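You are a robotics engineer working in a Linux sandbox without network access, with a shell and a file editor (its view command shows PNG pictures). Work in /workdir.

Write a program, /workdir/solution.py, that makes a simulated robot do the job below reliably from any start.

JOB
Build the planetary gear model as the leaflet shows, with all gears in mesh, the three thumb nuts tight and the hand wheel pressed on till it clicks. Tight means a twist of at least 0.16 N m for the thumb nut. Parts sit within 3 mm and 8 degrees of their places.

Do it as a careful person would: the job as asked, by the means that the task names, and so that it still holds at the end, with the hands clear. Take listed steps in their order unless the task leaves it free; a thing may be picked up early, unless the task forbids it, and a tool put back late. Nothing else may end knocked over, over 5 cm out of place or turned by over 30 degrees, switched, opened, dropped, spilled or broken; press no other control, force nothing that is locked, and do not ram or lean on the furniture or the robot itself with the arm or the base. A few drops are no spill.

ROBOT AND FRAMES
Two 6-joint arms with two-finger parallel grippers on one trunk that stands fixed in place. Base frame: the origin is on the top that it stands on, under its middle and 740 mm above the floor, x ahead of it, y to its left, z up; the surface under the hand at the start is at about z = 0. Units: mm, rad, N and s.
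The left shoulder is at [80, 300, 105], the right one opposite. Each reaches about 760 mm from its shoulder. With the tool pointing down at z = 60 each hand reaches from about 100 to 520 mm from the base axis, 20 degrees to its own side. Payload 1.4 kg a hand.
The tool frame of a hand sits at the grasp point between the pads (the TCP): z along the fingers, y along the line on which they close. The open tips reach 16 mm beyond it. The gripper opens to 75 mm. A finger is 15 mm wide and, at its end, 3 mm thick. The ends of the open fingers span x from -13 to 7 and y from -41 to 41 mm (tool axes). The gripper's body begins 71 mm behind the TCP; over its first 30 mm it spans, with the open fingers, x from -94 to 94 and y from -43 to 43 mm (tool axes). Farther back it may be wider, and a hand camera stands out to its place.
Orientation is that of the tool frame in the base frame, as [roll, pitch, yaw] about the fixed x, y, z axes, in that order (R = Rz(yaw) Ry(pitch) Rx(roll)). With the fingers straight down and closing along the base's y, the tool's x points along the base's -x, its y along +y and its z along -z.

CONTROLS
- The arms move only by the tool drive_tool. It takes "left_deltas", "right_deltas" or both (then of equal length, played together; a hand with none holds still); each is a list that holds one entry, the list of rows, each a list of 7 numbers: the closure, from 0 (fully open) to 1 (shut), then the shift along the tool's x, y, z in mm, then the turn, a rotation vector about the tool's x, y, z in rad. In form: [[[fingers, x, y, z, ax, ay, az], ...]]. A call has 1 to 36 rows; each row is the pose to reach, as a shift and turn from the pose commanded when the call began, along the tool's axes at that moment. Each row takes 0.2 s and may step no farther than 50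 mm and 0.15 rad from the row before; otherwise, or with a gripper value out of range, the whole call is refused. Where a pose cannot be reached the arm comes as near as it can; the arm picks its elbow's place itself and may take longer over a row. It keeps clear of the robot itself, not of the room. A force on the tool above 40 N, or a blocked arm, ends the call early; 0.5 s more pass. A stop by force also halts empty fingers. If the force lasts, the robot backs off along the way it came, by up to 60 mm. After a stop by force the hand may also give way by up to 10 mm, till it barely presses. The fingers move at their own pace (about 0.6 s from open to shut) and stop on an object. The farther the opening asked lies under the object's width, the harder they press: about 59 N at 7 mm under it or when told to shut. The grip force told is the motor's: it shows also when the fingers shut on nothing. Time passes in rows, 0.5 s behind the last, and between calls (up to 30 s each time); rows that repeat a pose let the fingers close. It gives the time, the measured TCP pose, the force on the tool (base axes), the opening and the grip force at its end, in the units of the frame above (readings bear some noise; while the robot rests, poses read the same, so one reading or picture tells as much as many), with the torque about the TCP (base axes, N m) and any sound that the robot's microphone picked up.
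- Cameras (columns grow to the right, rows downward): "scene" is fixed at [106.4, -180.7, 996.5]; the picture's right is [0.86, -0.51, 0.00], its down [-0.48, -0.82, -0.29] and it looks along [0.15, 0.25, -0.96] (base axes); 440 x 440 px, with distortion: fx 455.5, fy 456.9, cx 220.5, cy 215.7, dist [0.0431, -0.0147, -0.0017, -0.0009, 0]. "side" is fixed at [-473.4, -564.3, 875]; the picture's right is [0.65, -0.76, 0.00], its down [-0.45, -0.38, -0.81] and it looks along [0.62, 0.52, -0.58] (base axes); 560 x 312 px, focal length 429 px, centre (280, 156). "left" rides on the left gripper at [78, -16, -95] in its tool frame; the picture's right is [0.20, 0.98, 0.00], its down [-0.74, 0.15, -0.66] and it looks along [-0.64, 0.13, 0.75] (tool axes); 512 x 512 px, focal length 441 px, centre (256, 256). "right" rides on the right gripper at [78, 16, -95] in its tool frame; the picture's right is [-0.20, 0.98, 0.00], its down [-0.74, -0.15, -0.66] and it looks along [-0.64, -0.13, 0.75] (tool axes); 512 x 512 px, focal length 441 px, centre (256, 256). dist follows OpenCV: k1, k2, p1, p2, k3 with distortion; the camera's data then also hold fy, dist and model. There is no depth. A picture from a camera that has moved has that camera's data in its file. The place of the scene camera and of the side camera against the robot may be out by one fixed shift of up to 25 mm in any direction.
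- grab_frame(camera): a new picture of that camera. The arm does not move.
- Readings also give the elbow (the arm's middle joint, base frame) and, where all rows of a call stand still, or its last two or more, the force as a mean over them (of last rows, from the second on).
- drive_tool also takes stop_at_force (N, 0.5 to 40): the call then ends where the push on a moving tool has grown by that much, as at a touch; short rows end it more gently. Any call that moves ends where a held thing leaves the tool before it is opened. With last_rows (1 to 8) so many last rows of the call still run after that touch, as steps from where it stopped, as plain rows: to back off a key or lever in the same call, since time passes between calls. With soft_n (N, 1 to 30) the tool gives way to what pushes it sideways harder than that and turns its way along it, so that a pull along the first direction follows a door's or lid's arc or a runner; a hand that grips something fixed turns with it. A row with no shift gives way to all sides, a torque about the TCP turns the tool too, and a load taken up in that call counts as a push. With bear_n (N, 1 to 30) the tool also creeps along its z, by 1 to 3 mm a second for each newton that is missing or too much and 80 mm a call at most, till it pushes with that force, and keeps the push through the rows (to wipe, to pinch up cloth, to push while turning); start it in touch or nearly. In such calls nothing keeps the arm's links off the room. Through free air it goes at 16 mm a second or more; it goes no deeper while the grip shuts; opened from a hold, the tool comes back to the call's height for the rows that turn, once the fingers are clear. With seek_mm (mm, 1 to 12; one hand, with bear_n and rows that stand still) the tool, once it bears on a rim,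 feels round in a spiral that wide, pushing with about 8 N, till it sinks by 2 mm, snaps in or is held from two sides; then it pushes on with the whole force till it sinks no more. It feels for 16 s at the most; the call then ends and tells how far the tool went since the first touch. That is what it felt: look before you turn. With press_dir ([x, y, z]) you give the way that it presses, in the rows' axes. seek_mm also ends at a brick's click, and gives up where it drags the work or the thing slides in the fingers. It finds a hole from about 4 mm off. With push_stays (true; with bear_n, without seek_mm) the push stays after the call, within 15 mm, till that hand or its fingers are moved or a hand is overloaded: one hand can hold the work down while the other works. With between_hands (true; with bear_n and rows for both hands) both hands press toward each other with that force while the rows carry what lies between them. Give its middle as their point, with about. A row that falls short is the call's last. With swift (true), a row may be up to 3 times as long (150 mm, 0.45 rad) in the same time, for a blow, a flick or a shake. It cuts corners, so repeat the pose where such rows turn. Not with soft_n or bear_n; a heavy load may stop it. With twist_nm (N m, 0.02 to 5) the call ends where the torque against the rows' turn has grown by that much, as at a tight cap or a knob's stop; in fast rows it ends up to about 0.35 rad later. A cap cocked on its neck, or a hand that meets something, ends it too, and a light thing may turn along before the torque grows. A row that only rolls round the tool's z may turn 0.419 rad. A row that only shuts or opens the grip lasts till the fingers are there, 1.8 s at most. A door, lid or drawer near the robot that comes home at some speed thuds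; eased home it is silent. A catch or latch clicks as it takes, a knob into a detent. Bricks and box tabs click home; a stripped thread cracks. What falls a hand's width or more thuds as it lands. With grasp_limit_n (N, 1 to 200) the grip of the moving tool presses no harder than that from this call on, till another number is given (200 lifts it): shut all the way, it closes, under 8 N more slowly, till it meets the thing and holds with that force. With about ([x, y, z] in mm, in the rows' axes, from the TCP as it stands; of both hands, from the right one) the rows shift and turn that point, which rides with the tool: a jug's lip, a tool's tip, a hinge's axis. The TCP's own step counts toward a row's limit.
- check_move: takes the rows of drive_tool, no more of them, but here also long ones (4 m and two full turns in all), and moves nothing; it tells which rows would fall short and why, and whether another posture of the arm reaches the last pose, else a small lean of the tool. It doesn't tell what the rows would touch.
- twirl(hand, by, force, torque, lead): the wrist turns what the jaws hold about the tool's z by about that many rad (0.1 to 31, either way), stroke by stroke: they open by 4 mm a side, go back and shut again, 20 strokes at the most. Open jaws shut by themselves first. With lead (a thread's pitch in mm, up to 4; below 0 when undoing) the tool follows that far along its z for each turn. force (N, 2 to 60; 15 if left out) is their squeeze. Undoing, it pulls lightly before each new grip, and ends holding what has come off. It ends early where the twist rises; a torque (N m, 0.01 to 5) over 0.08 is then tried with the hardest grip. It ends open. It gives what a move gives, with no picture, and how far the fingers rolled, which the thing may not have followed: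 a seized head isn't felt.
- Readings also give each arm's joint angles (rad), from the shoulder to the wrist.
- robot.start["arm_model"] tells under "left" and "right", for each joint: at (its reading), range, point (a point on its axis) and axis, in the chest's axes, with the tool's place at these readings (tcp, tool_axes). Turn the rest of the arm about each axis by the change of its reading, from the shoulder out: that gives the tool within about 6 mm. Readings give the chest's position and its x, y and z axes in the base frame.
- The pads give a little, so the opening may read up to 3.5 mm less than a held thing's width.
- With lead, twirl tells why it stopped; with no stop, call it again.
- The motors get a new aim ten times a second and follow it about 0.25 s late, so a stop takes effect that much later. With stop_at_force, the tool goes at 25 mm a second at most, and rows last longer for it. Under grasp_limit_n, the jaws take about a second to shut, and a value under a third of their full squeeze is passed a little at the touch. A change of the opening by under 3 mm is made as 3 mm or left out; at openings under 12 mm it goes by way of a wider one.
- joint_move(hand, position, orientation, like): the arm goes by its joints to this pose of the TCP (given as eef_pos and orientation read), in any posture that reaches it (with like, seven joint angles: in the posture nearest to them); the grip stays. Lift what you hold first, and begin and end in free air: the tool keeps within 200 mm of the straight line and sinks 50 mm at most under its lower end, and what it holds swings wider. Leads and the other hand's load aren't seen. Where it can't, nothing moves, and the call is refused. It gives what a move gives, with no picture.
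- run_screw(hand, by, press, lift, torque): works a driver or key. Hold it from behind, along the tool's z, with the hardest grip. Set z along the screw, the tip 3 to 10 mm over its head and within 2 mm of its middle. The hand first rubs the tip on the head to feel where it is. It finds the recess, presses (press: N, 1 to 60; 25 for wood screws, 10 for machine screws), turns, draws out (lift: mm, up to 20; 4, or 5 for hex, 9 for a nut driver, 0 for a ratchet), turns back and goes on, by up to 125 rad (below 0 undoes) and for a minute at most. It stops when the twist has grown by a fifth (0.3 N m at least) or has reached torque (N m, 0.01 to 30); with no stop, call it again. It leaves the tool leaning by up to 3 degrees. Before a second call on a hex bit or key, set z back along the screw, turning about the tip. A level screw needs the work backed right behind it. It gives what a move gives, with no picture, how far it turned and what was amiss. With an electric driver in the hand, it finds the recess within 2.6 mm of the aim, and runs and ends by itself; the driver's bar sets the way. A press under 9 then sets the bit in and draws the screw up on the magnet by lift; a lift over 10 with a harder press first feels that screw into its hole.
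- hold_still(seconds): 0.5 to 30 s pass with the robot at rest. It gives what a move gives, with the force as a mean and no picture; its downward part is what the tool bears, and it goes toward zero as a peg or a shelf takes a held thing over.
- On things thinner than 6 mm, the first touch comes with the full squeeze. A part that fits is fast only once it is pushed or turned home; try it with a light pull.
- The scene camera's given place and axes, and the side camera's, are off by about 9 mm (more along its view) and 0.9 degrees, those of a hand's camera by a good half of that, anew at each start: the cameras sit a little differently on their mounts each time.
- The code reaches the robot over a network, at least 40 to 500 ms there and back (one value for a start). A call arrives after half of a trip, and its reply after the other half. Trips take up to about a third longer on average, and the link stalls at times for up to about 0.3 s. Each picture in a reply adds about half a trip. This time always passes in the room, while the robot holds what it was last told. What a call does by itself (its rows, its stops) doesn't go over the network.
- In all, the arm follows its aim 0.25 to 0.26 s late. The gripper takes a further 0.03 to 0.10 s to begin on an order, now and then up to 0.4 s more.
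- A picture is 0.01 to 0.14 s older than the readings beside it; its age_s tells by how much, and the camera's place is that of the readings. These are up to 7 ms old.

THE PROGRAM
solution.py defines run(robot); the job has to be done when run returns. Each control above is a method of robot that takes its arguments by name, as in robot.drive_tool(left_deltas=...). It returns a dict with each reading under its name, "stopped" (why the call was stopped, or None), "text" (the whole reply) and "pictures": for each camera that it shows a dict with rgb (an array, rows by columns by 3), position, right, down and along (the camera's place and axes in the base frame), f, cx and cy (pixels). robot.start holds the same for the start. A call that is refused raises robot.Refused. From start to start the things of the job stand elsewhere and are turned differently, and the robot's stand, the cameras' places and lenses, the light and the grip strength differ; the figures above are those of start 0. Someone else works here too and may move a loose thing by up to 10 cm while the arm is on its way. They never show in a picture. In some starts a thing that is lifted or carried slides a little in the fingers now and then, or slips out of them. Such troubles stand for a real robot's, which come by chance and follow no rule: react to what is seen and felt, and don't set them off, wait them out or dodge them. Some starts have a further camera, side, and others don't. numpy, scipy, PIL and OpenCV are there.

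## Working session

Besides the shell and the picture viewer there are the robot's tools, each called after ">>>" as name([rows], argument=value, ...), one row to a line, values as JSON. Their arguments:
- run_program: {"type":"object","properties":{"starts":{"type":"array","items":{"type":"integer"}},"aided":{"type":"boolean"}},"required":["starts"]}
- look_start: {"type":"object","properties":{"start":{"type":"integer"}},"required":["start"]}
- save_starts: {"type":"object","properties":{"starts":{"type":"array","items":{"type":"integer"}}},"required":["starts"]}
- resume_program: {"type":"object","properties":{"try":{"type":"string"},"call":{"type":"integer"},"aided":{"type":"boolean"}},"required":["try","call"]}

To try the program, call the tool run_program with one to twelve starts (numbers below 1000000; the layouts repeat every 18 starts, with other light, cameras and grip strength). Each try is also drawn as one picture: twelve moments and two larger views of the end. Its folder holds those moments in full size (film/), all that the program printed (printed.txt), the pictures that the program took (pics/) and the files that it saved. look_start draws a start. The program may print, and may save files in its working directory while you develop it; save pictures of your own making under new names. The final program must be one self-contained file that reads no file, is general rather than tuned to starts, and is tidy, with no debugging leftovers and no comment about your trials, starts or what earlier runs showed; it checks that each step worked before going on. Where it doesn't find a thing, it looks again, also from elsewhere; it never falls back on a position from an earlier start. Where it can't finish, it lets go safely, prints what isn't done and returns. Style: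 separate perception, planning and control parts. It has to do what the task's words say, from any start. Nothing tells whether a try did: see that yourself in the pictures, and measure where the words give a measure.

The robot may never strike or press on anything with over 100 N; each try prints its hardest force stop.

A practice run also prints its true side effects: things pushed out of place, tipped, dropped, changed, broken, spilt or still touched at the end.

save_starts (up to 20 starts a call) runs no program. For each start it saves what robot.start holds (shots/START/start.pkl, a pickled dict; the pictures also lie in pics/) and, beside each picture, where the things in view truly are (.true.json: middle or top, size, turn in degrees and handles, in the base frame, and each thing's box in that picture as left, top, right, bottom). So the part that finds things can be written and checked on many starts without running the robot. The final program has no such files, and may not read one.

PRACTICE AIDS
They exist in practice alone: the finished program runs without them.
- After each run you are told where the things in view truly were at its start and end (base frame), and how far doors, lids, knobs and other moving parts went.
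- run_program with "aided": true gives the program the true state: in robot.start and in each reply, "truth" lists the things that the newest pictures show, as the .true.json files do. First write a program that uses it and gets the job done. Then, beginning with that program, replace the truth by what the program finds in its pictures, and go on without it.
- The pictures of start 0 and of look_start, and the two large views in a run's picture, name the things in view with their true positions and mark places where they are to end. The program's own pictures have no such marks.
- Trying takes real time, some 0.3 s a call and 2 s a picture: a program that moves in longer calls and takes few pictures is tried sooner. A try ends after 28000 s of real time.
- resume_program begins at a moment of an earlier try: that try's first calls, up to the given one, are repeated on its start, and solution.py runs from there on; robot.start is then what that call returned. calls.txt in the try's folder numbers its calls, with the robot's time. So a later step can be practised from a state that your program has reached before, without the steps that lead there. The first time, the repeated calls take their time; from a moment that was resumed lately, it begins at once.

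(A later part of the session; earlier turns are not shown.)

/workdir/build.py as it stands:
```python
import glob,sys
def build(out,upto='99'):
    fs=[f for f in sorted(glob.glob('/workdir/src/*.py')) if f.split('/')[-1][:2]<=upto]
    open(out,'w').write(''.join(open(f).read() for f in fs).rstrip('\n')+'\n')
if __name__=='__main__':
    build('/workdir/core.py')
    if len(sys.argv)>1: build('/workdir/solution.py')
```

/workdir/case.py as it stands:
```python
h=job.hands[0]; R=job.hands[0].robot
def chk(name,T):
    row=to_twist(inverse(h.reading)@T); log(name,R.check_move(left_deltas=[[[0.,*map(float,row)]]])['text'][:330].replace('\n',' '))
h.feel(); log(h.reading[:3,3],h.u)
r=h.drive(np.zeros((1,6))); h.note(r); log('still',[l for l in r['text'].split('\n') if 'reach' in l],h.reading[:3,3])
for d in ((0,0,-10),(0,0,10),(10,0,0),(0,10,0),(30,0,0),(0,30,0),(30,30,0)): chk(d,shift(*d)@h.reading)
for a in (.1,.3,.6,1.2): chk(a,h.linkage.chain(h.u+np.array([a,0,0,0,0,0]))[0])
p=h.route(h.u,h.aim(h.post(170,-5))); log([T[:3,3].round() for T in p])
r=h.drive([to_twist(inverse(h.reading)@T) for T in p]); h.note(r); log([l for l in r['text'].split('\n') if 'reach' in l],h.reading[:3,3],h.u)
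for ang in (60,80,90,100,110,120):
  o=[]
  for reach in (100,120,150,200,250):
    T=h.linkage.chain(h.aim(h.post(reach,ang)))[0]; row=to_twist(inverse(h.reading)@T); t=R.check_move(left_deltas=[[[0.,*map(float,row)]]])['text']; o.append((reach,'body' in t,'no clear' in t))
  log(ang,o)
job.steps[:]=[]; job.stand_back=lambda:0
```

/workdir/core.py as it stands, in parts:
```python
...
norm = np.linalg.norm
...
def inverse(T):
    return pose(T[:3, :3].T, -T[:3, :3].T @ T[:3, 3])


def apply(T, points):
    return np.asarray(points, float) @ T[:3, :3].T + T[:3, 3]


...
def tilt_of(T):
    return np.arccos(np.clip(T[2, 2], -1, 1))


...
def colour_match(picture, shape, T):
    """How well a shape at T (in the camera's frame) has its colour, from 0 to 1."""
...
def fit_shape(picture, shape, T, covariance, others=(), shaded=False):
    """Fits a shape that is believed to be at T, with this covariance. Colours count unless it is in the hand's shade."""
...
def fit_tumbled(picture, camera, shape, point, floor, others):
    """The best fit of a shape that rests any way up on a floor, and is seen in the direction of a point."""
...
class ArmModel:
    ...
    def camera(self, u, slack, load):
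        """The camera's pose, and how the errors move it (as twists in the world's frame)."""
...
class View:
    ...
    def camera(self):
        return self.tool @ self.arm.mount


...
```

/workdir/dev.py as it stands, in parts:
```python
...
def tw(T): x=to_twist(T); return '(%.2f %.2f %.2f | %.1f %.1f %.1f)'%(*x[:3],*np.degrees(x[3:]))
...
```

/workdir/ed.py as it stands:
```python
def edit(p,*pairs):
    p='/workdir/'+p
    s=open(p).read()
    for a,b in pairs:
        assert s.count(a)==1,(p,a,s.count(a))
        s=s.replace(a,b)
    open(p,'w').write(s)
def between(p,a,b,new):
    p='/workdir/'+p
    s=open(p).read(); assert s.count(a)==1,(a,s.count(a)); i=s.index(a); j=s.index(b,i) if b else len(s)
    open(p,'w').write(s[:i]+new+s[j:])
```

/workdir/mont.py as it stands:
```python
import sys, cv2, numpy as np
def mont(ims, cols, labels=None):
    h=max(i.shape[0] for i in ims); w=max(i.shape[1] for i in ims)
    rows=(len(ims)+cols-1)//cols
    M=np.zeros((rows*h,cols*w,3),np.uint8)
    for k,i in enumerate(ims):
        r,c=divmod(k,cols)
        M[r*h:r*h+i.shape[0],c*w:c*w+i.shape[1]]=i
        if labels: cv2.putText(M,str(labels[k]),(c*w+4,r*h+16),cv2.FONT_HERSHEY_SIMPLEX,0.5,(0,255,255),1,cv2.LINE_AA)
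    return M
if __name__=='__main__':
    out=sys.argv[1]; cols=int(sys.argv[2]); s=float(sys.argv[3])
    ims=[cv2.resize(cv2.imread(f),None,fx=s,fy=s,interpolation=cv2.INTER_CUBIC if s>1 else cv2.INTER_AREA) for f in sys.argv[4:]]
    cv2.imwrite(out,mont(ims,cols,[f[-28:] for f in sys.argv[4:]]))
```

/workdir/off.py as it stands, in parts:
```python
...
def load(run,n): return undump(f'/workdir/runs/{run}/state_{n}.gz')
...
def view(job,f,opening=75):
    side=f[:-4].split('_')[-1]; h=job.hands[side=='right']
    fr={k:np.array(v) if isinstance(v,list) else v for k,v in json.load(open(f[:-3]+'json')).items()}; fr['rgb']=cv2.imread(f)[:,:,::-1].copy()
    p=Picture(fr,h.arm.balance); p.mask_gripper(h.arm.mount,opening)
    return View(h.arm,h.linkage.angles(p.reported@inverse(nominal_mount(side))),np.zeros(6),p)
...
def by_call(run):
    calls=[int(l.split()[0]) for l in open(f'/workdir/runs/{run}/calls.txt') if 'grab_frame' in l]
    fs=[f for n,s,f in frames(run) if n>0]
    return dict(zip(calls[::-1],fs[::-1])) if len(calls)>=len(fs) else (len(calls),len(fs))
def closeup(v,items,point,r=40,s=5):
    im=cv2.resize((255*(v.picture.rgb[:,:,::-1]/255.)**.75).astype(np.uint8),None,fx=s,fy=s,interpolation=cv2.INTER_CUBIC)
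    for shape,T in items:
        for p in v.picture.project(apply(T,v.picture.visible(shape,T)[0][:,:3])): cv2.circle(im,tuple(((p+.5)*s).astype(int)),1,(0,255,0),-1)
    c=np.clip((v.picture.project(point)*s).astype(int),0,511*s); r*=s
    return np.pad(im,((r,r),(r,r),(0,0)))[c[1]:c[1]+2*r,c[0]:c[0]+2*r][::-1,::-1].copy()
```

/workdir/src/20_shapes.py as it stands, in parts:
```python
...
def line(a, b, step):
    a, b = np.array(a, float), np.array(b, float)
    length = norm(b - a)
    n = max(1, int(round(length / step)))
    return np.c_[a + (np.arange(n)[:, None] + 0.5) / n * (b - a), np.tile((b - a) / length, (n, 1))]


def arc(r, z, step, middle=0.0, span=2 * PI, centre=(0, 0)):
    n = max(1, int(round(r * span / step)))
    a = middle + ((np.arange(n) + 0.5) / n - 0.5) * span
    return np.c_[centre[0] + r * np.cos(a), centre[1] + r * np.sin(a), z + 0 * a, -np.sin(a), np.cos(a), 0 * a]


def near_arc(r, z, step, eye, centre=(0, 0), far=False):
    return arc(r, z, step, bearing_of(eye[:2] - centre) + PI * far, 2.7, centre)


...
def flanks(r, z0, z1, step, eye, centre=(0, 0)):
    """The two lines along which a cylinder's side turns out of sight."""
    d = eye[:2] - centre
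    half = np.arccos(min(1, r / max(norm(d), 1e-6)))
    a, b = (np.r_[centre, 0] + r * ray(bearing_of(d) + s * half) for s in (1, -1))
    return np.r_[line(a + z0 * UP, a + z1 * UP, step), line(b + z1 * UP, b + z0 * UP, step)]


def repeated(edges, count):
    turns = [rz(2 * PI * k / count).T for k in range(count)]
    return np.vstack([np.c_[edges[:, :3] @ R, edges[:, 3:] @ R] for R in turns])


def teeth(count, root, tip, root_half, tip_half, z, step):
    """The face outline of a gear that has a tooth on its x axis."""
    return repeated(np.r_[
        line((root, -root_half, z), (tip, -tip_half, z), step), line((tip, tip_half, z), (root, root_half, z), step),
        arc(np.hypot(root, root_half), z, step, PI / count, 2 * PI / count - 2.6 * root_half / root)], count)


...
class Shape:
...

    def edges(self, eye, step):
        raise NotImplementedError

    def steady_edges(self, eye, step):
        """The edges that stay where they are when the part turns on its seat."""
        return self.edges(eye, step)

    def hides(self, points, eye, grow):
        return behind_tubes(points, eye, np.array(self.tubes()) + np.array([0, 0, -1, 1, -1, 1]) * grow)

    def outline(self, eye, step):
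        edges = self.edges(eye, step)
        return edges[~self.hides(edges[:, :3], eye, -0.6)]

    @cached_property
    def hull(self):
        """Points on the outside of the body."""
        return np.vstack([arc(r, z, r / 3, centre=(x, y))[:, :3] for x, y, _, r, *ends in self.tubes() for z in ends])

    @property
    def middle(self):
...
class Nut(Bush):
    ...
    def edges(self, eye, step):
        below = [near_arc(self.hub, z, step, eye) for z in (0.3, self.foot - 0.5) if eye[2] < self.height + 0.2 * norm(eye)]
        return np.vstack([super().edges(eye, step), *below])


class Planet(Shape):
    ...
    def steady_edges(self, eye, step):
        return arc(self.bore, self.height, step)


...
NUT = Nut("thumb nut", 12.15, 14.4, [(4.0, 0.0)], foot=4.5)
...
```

>>> resume_program(try="036_start65", call=141)

```text
start 65: the program ran to its end; ended at 221 s after 4 calls; force stops 0; side effects: none; picture: runs/037_start65/film.png
truly, at the start (base frame, mm): slate gear base middle [314.0, 50.0, 38.0], turned -92.0 degrees; gear spacer middle [280.0, -105.0, 10.0], turned -90.0 degrees; gear spacer middle [280.0, -165.0, 10.0], turned -90.0 degrees; gear spacer middle [280.0, -225.0, 10.0], turned -90.0 degrees; gear spacer middle [209.0, -375.0, 4.0], turned -174.0 degrees; planet bearing middle [338.0, -105.0, 18.0], turned -90.0 degrees; planet gear middle [307.0, 394.0, 12.0], turned -90.0 degrees; pillar sleeve middle [396.0, -105.0, 15.0], turned -90.0 degrees; planet bearing middle [338.0, -165.0, 18.0], turned -90.0 degrees; planet gear middle [306.0, 322.0, 12.0], turned -90.0 degrees; pillar sleeve middle [396.0, -165.0, 15.0], turned -90.0 degrees; planet bearing middle [338.0, -225.0, 18.0], turned -90.0 degrees; planet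 gear middle [306.0, 250.0, 12.0], turned -90.0 degrees; pillar sleeve middle [396.0, -225.0, 15.0], turned -90.0 degrees; sun gear middle [196.0, 288.0, 23.0], turned -54.0 degrees; ring gear middle [434.0, 344.0, 16.0], turned -90.0 degrees
truly, at the end (base frame, mm): slate gear base middle [314.0, 50.0, 38.0], turned -92.0 degrees; gear spacer middle [280.0, -105.0, 10.0], turned -90.0 degrees; gear spacer middle [280.0, -165.0, 10.0], turned -90.0 degrees; gear spacer middle [280.0, -225.0, 10.0], turned -90.0 degrees; gear spacer middle [209.0, -375.0, 4.0], turned -174.0 degrees; planet bearing middle [338.0, -105.0, 18.0], turned -90.0 degrees; planet gear middle [307.0, 394.0, 12.0], turned -90.0 degrees; pillar sleeve middle [396.0, -105.0, 15.0], turned -90.0 degrees; planet bearing middle [338.0, -165.0, 18.0], turned -90.0 degrees; planet gear middle [306.0, 322.0, 12.0], turned -90.0 degrees; pillar sleeve middle [396.0, -165.0, 15.0], turned -90.0 degrees; planet bearing middle [338.0, -225.0, 18.0], turned -90.0 degrees; planet gear middle [306.0, 250.0, 12.0], turned -90.0 degrees; pillar sleeve middle [396.0, -225.0, 15.0], turned -90.0 degrees; sun gear middle [196.0, 288.0, 23.0], turned -54.0 degrees; ring gear middle [434.0, 344.0, 16.0], turned -90.0 degrees
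ceback (most recent call last):
  File "/workdir/hooks.py", line 58, in run
    try: exp.run(JOB,int(os.getcwd().split('start')[-1].split('/')[0]))
         ~~~~~~~^^^^^^^^^^^^^^^^^^^^^^^^^^^^^^^^^^^^^^^^^^^^^^^^^^^^^^^
  File "/workdir/exp.py", line 32, in run
    if 'full' not in MODE: exec(open('/workdir/case.py').read())
                           ~~~~^^^^^^^^^^^^^^^^^^^^^^^^^^^^^^^^^
  File "<string>", line 6, in <module>
  File "<string>", line 3, in chk
NameError: name 'h' is not defined

left: 1 ['sleeve on post 1'] troubles 0 t=220 cpu=0 real=152 mem=95
```

```bash
cd /workdir; sed -i "s|exec(open('/workdir/case.py').read())|exec(open('/workdir/case.py').read(),{**globals(),**locals()})|" exp.py; head -8 runs/037_start65/log.txt | cut -c1-300
```

```text
[141] resumed /workdir/runs/036_start65/state_141.gz
[142] [-10.14 158.95 117.17] [-2.07 -1.78  1.82  0.03  0.03 -0.03]
[143] still [] [-10.14 158.95 117.17]
Traceback (most recent call last):
  File "/workdir/hooks.py", line 58, in run
    try: exp.run(JOB,int(os.getcwd().split('start')[-1].split('/')[0]))
         ~~~~~~~^^^^^^^^^^^^^^^^^^^^^^^^^^^^^^^^^^^^^^^^^^^^^^^^^^^^^^^
  File "/workdir/exp.py", line 32, in run
```

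>>> resume_program(try="036_start65", call=141)

```text
start 65: the program crashed; ended at 230 s after 44 calls; force stops 0; side effects: none; picture: runs/038_start65/film.png
truly, at the start (base frame, mm): slate gear base middle [314.0, 50.0, 38.0], turned -92.0 degrees; gear spacer middle [280.0, -105.0, 10.0], turned -90.0 degrees; gear spacer middle [280.0, -165.0, 10.0], turned -90.0 degrees; gear spacer middle [280.0, -225.0, 10.0], turned -90.0 degrees; gear spacer middle [209.0, -375.0, 4.0], turned -174.0 degrees; planet bearing middle [338.0, -105.0, 18.0], turned -90.0 degrees; planet gear middle [307.0, 394.0, 12.0], turned -90.0 degrees; pillar sleeve middle [396.0, -105.0, 15.0], turned -90.0 degrees; planet bearing middle [338.0, -165.0, 18.0], turned -90.0 degrees; planet gear middle [306.0, 322.0, 12.0], turned -90.0 degrees; pillar sleeve middle [396.0, -165.0, 15.0], turned -90.0 degrees; planet bearing middle [338.0, -225.0, 18.0], turned -90.0 degrees; planet gear middle [306.0, 250.0, 12.0], turned -90.0 degrees; pillar sleeve middle [396.0, -225.0, 15.0], turned -90.0 degrees; sun gear middle [196.0, 288.0, 23.0], turned -54.0 degrees; ring gear middle [434.0, 344.0, 16.0], turned -90.0 degrees
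truly, at the end (base frame, mm): slate gear base middle [314.0, 50.0, 38.0], turned -92.0 degrees; gear spacer middle [280.0, -105.0, 10.0], turned -90.0 degrees; gear spacer middle [280.0, -165.0, 10.0], turned -90.0 degrees; gear spacer middle [280.0, -225.0, 10.0], turned -90.0 degrees; gear spacer middle [209.0, -375.0, 4.0], turned -174.0 degrees; planet bearing middle [338.0, -105.0, 18.0], turned -90.0 degrees; planet gear middle [307.0, 394.0, 12.0], turned -90.0 degrees; pillar sleeve middle [396.0, -105.0, 15.0], turned -90.0 degrees; planet bearing middle [338.0, -165.0, 18.0], turned -90.0 degrees; planet gear middle [306.0, 322.0, 12.0], turned -90.0 degrees; pillar sleeve middle [396.0, -165.0, 15.0], turned -90.0 degrees; planet bearing middle [338.0, -225.0, 18.0], turned -90.0 degrees; planet gear middle [306.0, 250.0, 12.0], turned -90.0 degrees; pillar sleeve middle [396.0, -225.0, 15.0], turned -90.0 degrees; sun gear middle [196.0, 288.0, 23.0], turned -54.0 degrees; ring gear middle [434.0, 344.0, 16.0], turned -90.0 degrees
Traceback (most recent call last):
  File "solution.py", line 3, in run
    def run(robot): hooks.run(robot)
                    ~~~~~~~~~^^^^^^^
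  File "/workdir/hooks.py", line 63, in run
    log('END',usage()); save(JOB)
                        ~~~~^^^^^
  File "/workdir/hooks.py", line 26, in save
    dump(job,'state_%d.gz'%dev.R.n)
    ~~~~^^^^^^^^^^^^^^^^^^^^^^^^^^^
  File "/workdir/dev.py", line 32, in dump
    with gzip.open(f,'wb',1) as g: P(g).dump(o)
                                   ~~~~~~~~~^^^
_pickle.PicklingError: Can't pickle <function <lambda> at 0x7f15bdaa7f60>: attribute lookup <lambda> on exp failed
```

```bash
cd /workdir; cat runs/038_start65/log.txt | cut -c1-420
```

```text
[141] resumed /workdir/runs/036_start65/state_141.gz
[142] [-10.14 158.95 117.17] [-2.07 -1.78  1.82  0.03  0.03 -0.03]
[143] still [] [-10.14 158.95 117.17]
[144] (0, 0, -10) every row is in reach
[145] (0, 0, 10) every row is in reach
[146] (10, 0, 0) every row is in reach
[147] (0, 10, 0) every row is in reach
[148] (30, 0, 0) every row is in reach
[149] (0, 30, 0) every row is in reach
[150] (30, 30, 0) every row is in reach
[151] 0.1 left hand would fall short: row 1 (row 1: the arm would meet the robot's body; short by 16.0 mm and 0.105 rad; another posture of the arm reaches the last pose)
[152] 0.3 left hand would fall short: row 1 (row 1: the arm would meet the robot's body; short by 47.0 mm and 0.314 rad; another posture of the arm reaches the last pose)
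[153] 0.6 every row is in reach
[154] 1.2 every row is in reach
[154] [array([  7., 150., 119.]), array([ 25., 143., 120.]), array([ 43., 139., 121.]), array([ 63., 137., 123.]), array([ 82., 137., 124.]), array([102., 139., 125.]), array([122., 144., 127.]), array([140., 151., 128.]), array([158., 161., 129.]), array([175., 173., 131.]), array([191., 186., 132.]), array([205., 202., 133.]), array([216., 219., 135.]), array([226., 238., 136.]), array([234., 258., 137.]), array([2
[155] !! drive_tool None ['left hand out of reach, approached as far as the arm can']
[155] TEXT drive_tool ["left hand out of reach, approached as far as the arm can: row 1 (row 1: the arm would meet the robot's body; short by 19.0 mm and 0.122 rad)"] ['stopped', 'text', 'time', 'left hand out of reach, approached as far as the arm can', "left joints allow a turn about the tool's z of", 'pictures']
[155] ["left hand out of reach, approached as far as the arm can: row 1 (row 1: the arm would meet the robot's body; short by 19.0 mm and 0.122 rad)"] [-10.14 158.95 117.17] [-2.07 -1.78  1.82  0.03  0.03 -0.03]
[160] 60 [(100, False, False), (120, False, False), (150, False, False), (200, False, False), (250, False, False)]
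[165] 80 [(100, False, False), (120, False, False), (150, False, False), (200, True, False), (250, True, False)]
[170] 90 [(100, False, False), (120, False, False), (150, False, False), (200, True, False), (250, True, False)]
[175] 100 [(100, False, False), (120, False, False), (150, False, False), (200, True, True), (250, True, True)]
[180] 110 [(100, False, False), (120, False, False), (150, False, False), (200, True, True), (250, True, True)]
[185] 120 [(100, False, False), (120, False, False), (150, False, False), (200, True, True), (250, True, True)]
[185] END t=223 cpu=0 real=12 mem=91
```

```bash
cd /workdir; cat > o7.py <<'E'
from off import *
from mont import mont
ims=[]
job=load('036_start67',173);fr=by_call('036_start67'); t=[t for t in job.scene.parts if t.shape is SUN][0]
for n in (146,148,150,152,179,181,188,190,208,610):
    if n not in fr: continue
    v=view(job,fr[n]); T=inverse(v.camera)@t.pose; f=fit_shape(v.picture,SUN,T,np.diag([2,2,2,.05,.05,.1])**2,shaded=True); print(n,round(f.score,2),f.seen,colour_match(v.picture,SUN,f.pose),tw(v.camera@f.pose),np.degrees(tilt_of(v.camera@f.pose)))
    ims.append(closeup(v,[(SUN,f.pose)],apply(f.pose,SUN.middle),90,2))
job=load('036_start66',327);fr=by_call('036_start66')
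for n in (350,352,354,356,360):
    v=view(job,fr[n]); f=fit_tumbled(v.picture,v.camera,NUT,np.array([271,-249,12.]),0,[]); print(n,round(f.score,2),f.seen,colour_match(v.picture,NUT,f.pose),tw(v.camera@f.pose),np.degrees(tilt_of(v.camera@f.pose)))
    ims.append(closeup(v,[(NUT,f.pose)],apply(f.pose,NUT.middle),36,5))
cv2.imwrite('view/a.png',mont(ims,5,['']*len(ims)))
E
python3 o7.py
```

```text
146 0.62 1.0 1.0 (173.04 184.24 22.67 | 45.0 -104.7 9.1) 113.74724453995447
148 0.63 1.0 1.0 (173.38 184.46 23.43 | 44.5 -106.2 11.3) 114.84633550135011
150 0.49 1.0 1.0 (173.54 184.91 23.19 | 44.8 -105.6 10.4) 114.49010951725703
152 0.5 1.0 0.995734453201294 (172.27 184.52 22.14 | 45.6 -106.2 9.5) 115.36875432344138
181 0.47 0.955 0.6738308668136597 (173.08 185.34 22.40 | 45.1 -106.6 9.2) 115.56791721889665
188 0.56 1.0 1.0 (173.57 184.13 22.27 | 44.9 -105.4 9.9) 114.324727961236
190 0.67 1.0 1.0 (173.42 184.16 22.06 | 45.4 -105.9 10.3) 114.95777507344955
208 0.37 1.0 1.0 (173.52 182.96 23.49 | 43.9 -105.0 9.7) 113.56040523215364
610 0.46 1.0 0.8319388031959534 (173.89 184.29 23.51 | 43.0 -107.3 10.7) 115.3156884000939
350 0.53 1.0 1.0 (272.20 -248.96 13.54 | -18.2 -88.3 -4.9) 90.11182200833991
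352 0.47 1.0 0.9992843866348267 (254.50 -244.44 13.28 | 37.6 82.3 15.3) 90.1033735223678
354 0.51 1.0 1.0 (257.98 -246.58 7.20 | 21.8 83.1 3.6) 85.87819737615337
356 0.49 1.0 1.0 (271.27 -249.45 15.09 | -17.8 -87.6 -4.5) 89.333731383921
360 0.52 1.0 1.0 (272.52 -248.84 14.03 | -18.4 -88.5 -5.0) 90.39813329665414
```

View /workdir/view/a.png

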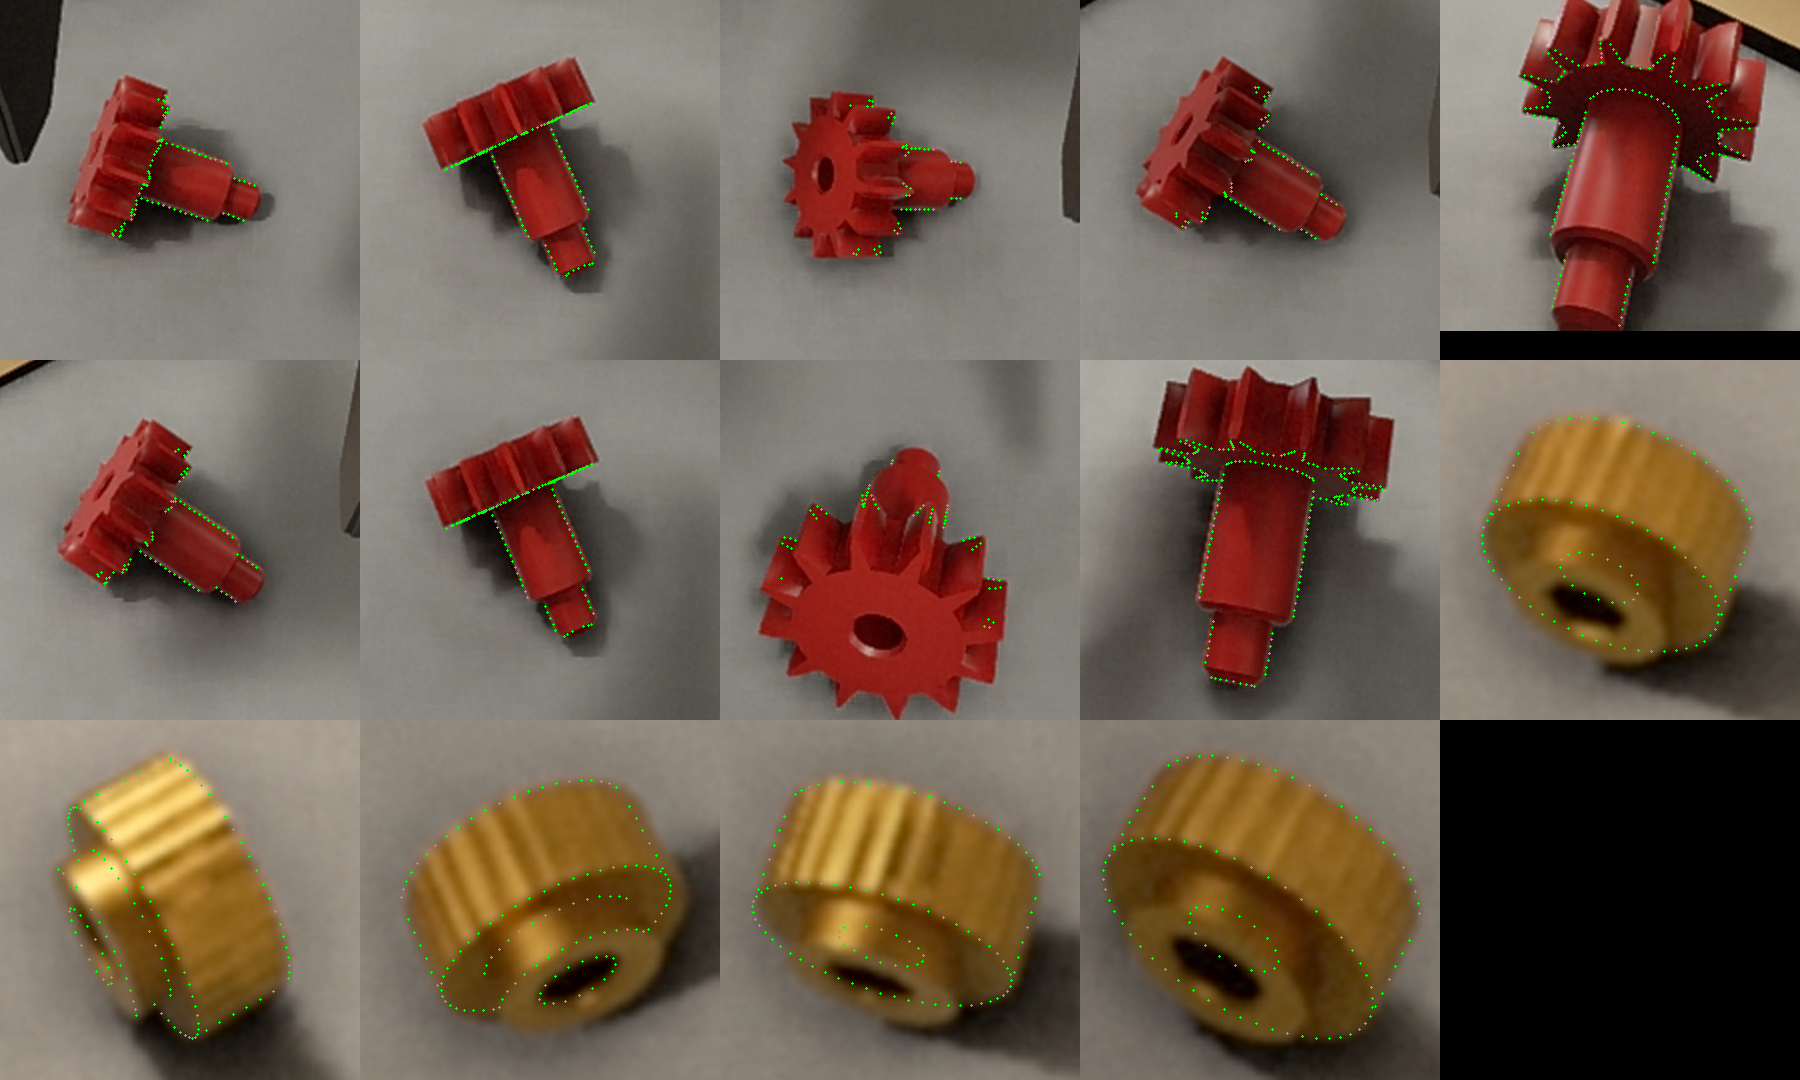

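```bash
cd /workdir; cat > /tmp/e.py <<'E'
from ed import *
edit('src/20_shapes.py',
('''        return edges[~self.hides(edges[:, :3], eye, -0.6)]

    @cached_property
    def hull''','''        return edges[~self.hides(edges[:, :3], eye, -0.6)]

    def against_background(self, edges, eye):
        """Those of these edges that do not have the part itself behind them."""
        return edges[~self.hides(edges[:, :3], -10 * eye, -0.6)]

    @cached_property
    def hull'''),
('''        below = [near_arc(self.hub, z, step, eye) for z in (0.3, self.foot - 0.5) if eye[2] < self.height + 0.2 * norm(eye)]
        return np.vstack([super().edges(eye, step), *below])
''','''        if eye[2] > self.height + 0.3 * norm(eye):
            return super().edges(eye, step)
        hub = np.r_[arc(self.hub - 0.3, 0.3, step), flanks(self.hub, 0.5, self.foot - 0.5, step, eye)]
        steps = [near_arc(self.hub, z, step, eye) for z in (0.3, self.foot - 0.5) if eye[2] < -0.6 * norm(eye)]
        return np.vstack([super().edges(eye, step), self.against_background(hub, eye), *steps])
'''),
('''    def edges(self, eye, step):
        return np.r_[teeth(12, *Planet.tooth, self.face, step), self.steady_edges(eye, step)]
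''','''    def edges(self, eye, step):
        if eye[2] > self.face + 0.45 * norm(eye):
            return np.r_[teeth(12, *Planet.tooth, self.face, step), self.steady_edges(eye, step)]
        tip = Planet.tooth[1]
        edges = [teeth(12, *Planet.tooth, z, step) for z in (0, self.face)] + [repeated(line((tip, 0, 1), (tip, 0, 11), step), 12)]
        edges += [arc(self.shaft - 0.4, self.shoulder, step), arc(self.crown, self.height, step), self.steady_edges(eye, step)]
        return np.vstack([self.against_background(np.vstack(edges), eye), *[arc(4.2, 0, step)] * int(eye[2] < -0.2 * norm(eye))])
'''))
E
python3 /tmp/e.py; python3 build.py; cat >> o7.py <<'E'
run='035_start58'; job=load(run,135); fr=by_call(run)
for n in (161,163,165,167):
    v=view(job,fr[n]); g=fit_tumbled(v.picture,v.camera,NUT,np.array([411,-129,12.]),2,[]); print('   tumbled',g.score,tw(v.camera@g.pose))
E
python3 o7.py
```

```text
146 0.52 1.0 1.0 (173.86 183.76 21.68 | 44.4 -106.1 10.3) 114.76275291571206
148 0.6 1.0 1.0 (174.33 184.03 22.87 | 43.3 -107.4 11.1) 115.52703166887258
150 0.48 1.0 1.0 (173.15 184.74 23.40 | 43.9 -107.4 11.9) 115.63781914558977
152 0.46 1.0 1.0 (172.21 184.27 21.50 | 42.7 -107.1 11.5) 115.01010744297716
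181 0.47 0.955 0.6738308668136597 (173.08 185.34 22.40 | 45.1 -106.6 9.2) 115.56791721889665
188 0.51 1.0 1.0 (173.40 184.08 22.63 | 44.0 -106.4 10.6) 114.8445104106176
190 0.6 1.0 1.0 (173.41 184.02 22.68 | 46.3 -105.6 8.8) 115.0893327633681
208 0.39 1.0 1.0 (173.37 183.53 26.49 | 44.6 -107.6 10.8) 116.21858726963197
610 0.48 1.0 0.8338952660560608 (173.21 184.91 23.76 | 46.0 -106.1 9.2) 115.45316180173755
350 0.59 1.0 1.0 (254.01 -244.21 13.39 | 24.7 86.1 1.8) 89.58367951496629
352 0.51 1.0 0.9984586238861084 (254.73 -244.17 12.81 | 24.9 86.6 1.7) 90.06541117957002
354 0.55 1.0 1.0 (254.43 -244.78 13.37 | 24.9 86.2 1.7) 89.73497401169311
356 0.52 1.0 1.0 (253.58 -244.91 14.17 | 24.8 85.8 1.6) 89.34011032039888
360 0.58 1.0 1.0 (254.35 -244.00 13.76 | 24.9 86.0 1.6) 89.54795570220688
   tumbled 0.6117944104292025 (409.46 -128.79 21.92 | 0.0 179.1 1.1)
   tumbled 0.6864912320586534 (409.29 -129.51 24.18 | -173.7 -39.5 -1.5)
   tumbled 0.5511666693532847 (410.78 -128.28 20.47 | 139.8 111.3 0.0)
   tumbled 0.5698790447364891 (411.24 -127.91 17.45 | -0.0 179.4 -0.1)
```

View /workdir/view/a.png

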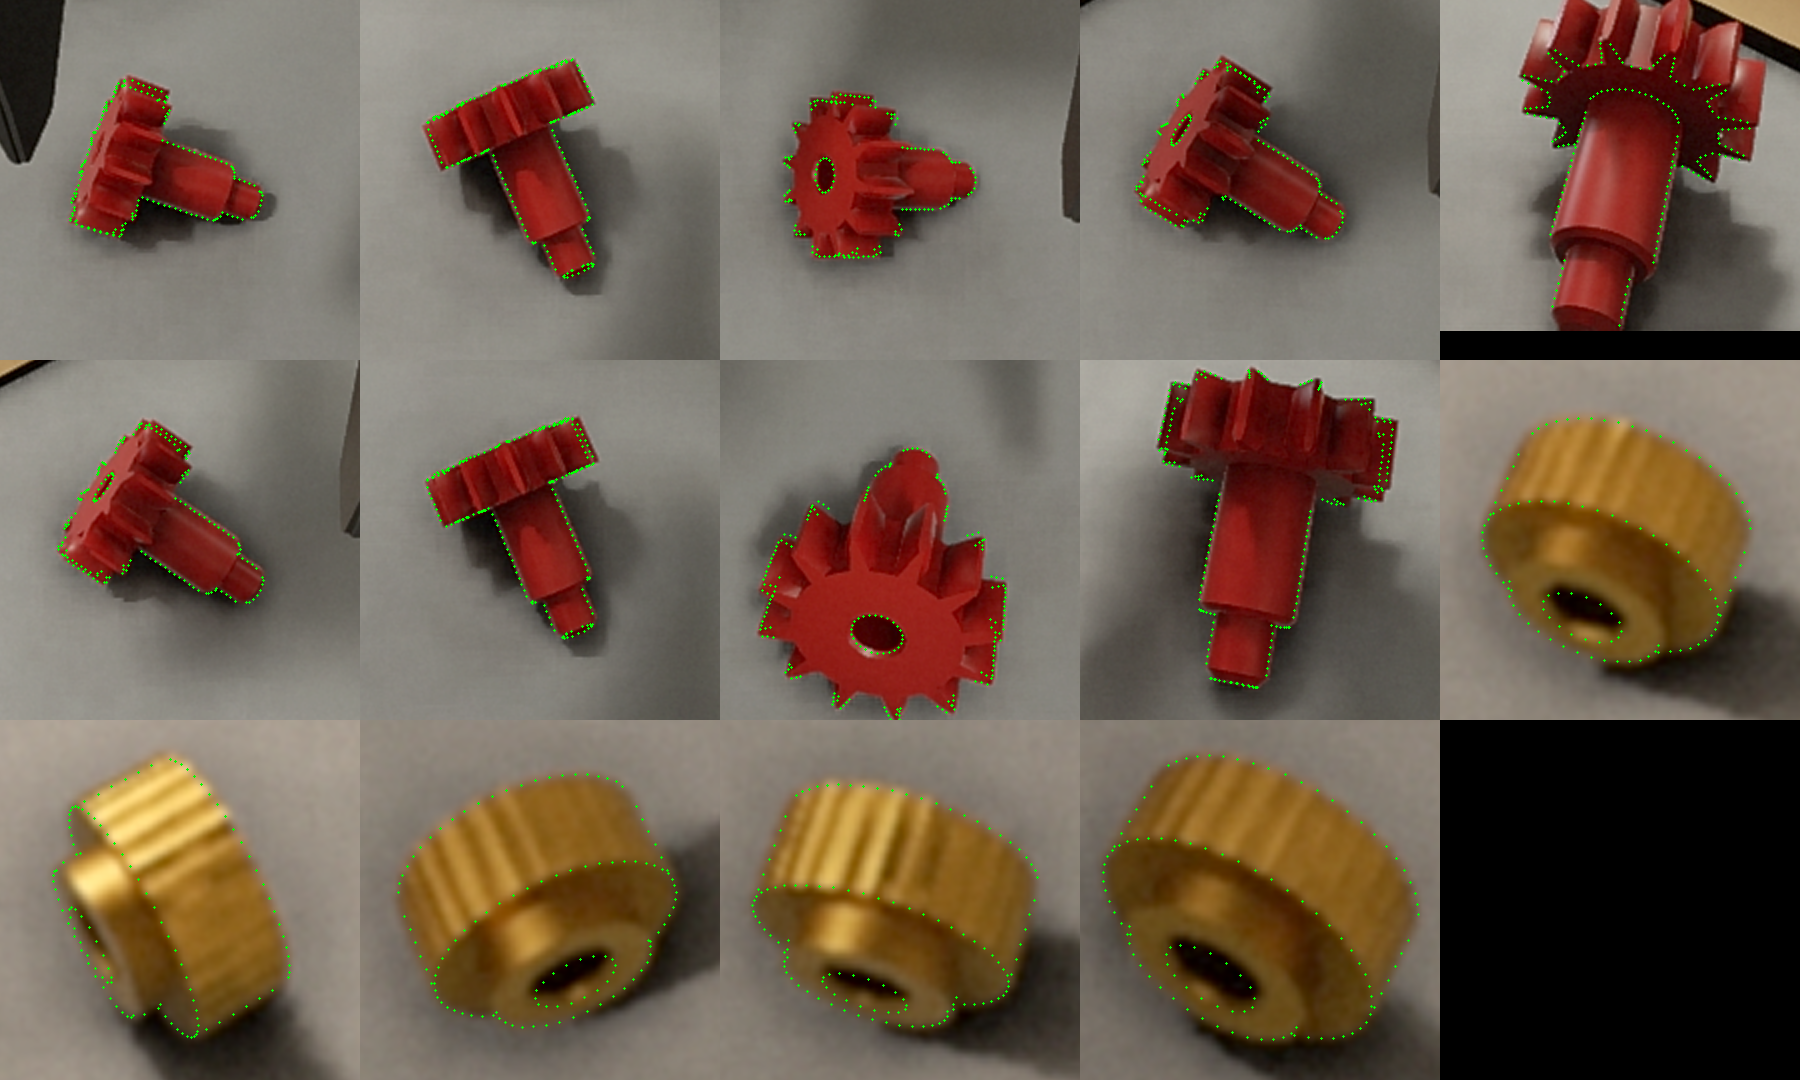

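```bash
cd /workdir; ls; wc -l src/*; cat mode.txt; cat solution.py | head -20
```

```text
__pycache__
an1.py
an2.py
base0.py
build.py
c1.py
case.py
chk.pkl
chk2.pkl
conv.py
core.py
crop.py
d1.py
d2.py
d3.py
det.pkl
dev.py
devlib.py
dv.py
ed.py
err0.py
exp.py
fing.pkl
fing0.py
fing1.py
fit1.py
geo0.py
geo1.py
hooks.py
kin0.py
lint.py
m1.py
m2.py
mode.txt
mont.py
mot.pkl
o.txt
o1.py
o2.py
o3.py
o4.py
o5.py
o6.py
o7.py
o8.py
obs.pkl
off.py
old
ov.py
ovc.py
p1.pkl
pics
resume.txt
runs
sc1.py
shots
solution.py
src
start0
sv.py
t1.py
t2.py
t3.py
t4.py
t5.py
t6.py
t7.py
t8.py
t9.py
tri.py
truth.py
view
vis0.py
    14 src/00_head.py
   156 src/10_geometry.py
   318 src/20_shapes.py
   432 src/30_vision.py
   221 src/40_map.py
   285 src/45_scene.py
   317 src/50_plan.py
   251 src/60_hand.py
   141 src/70_survey.py
   397 src/80_job.py
  2532 total
short
import sys; sys.path.insert(0,'/workdir')
import hooks
def run(robot): hooks.run(robot)
```

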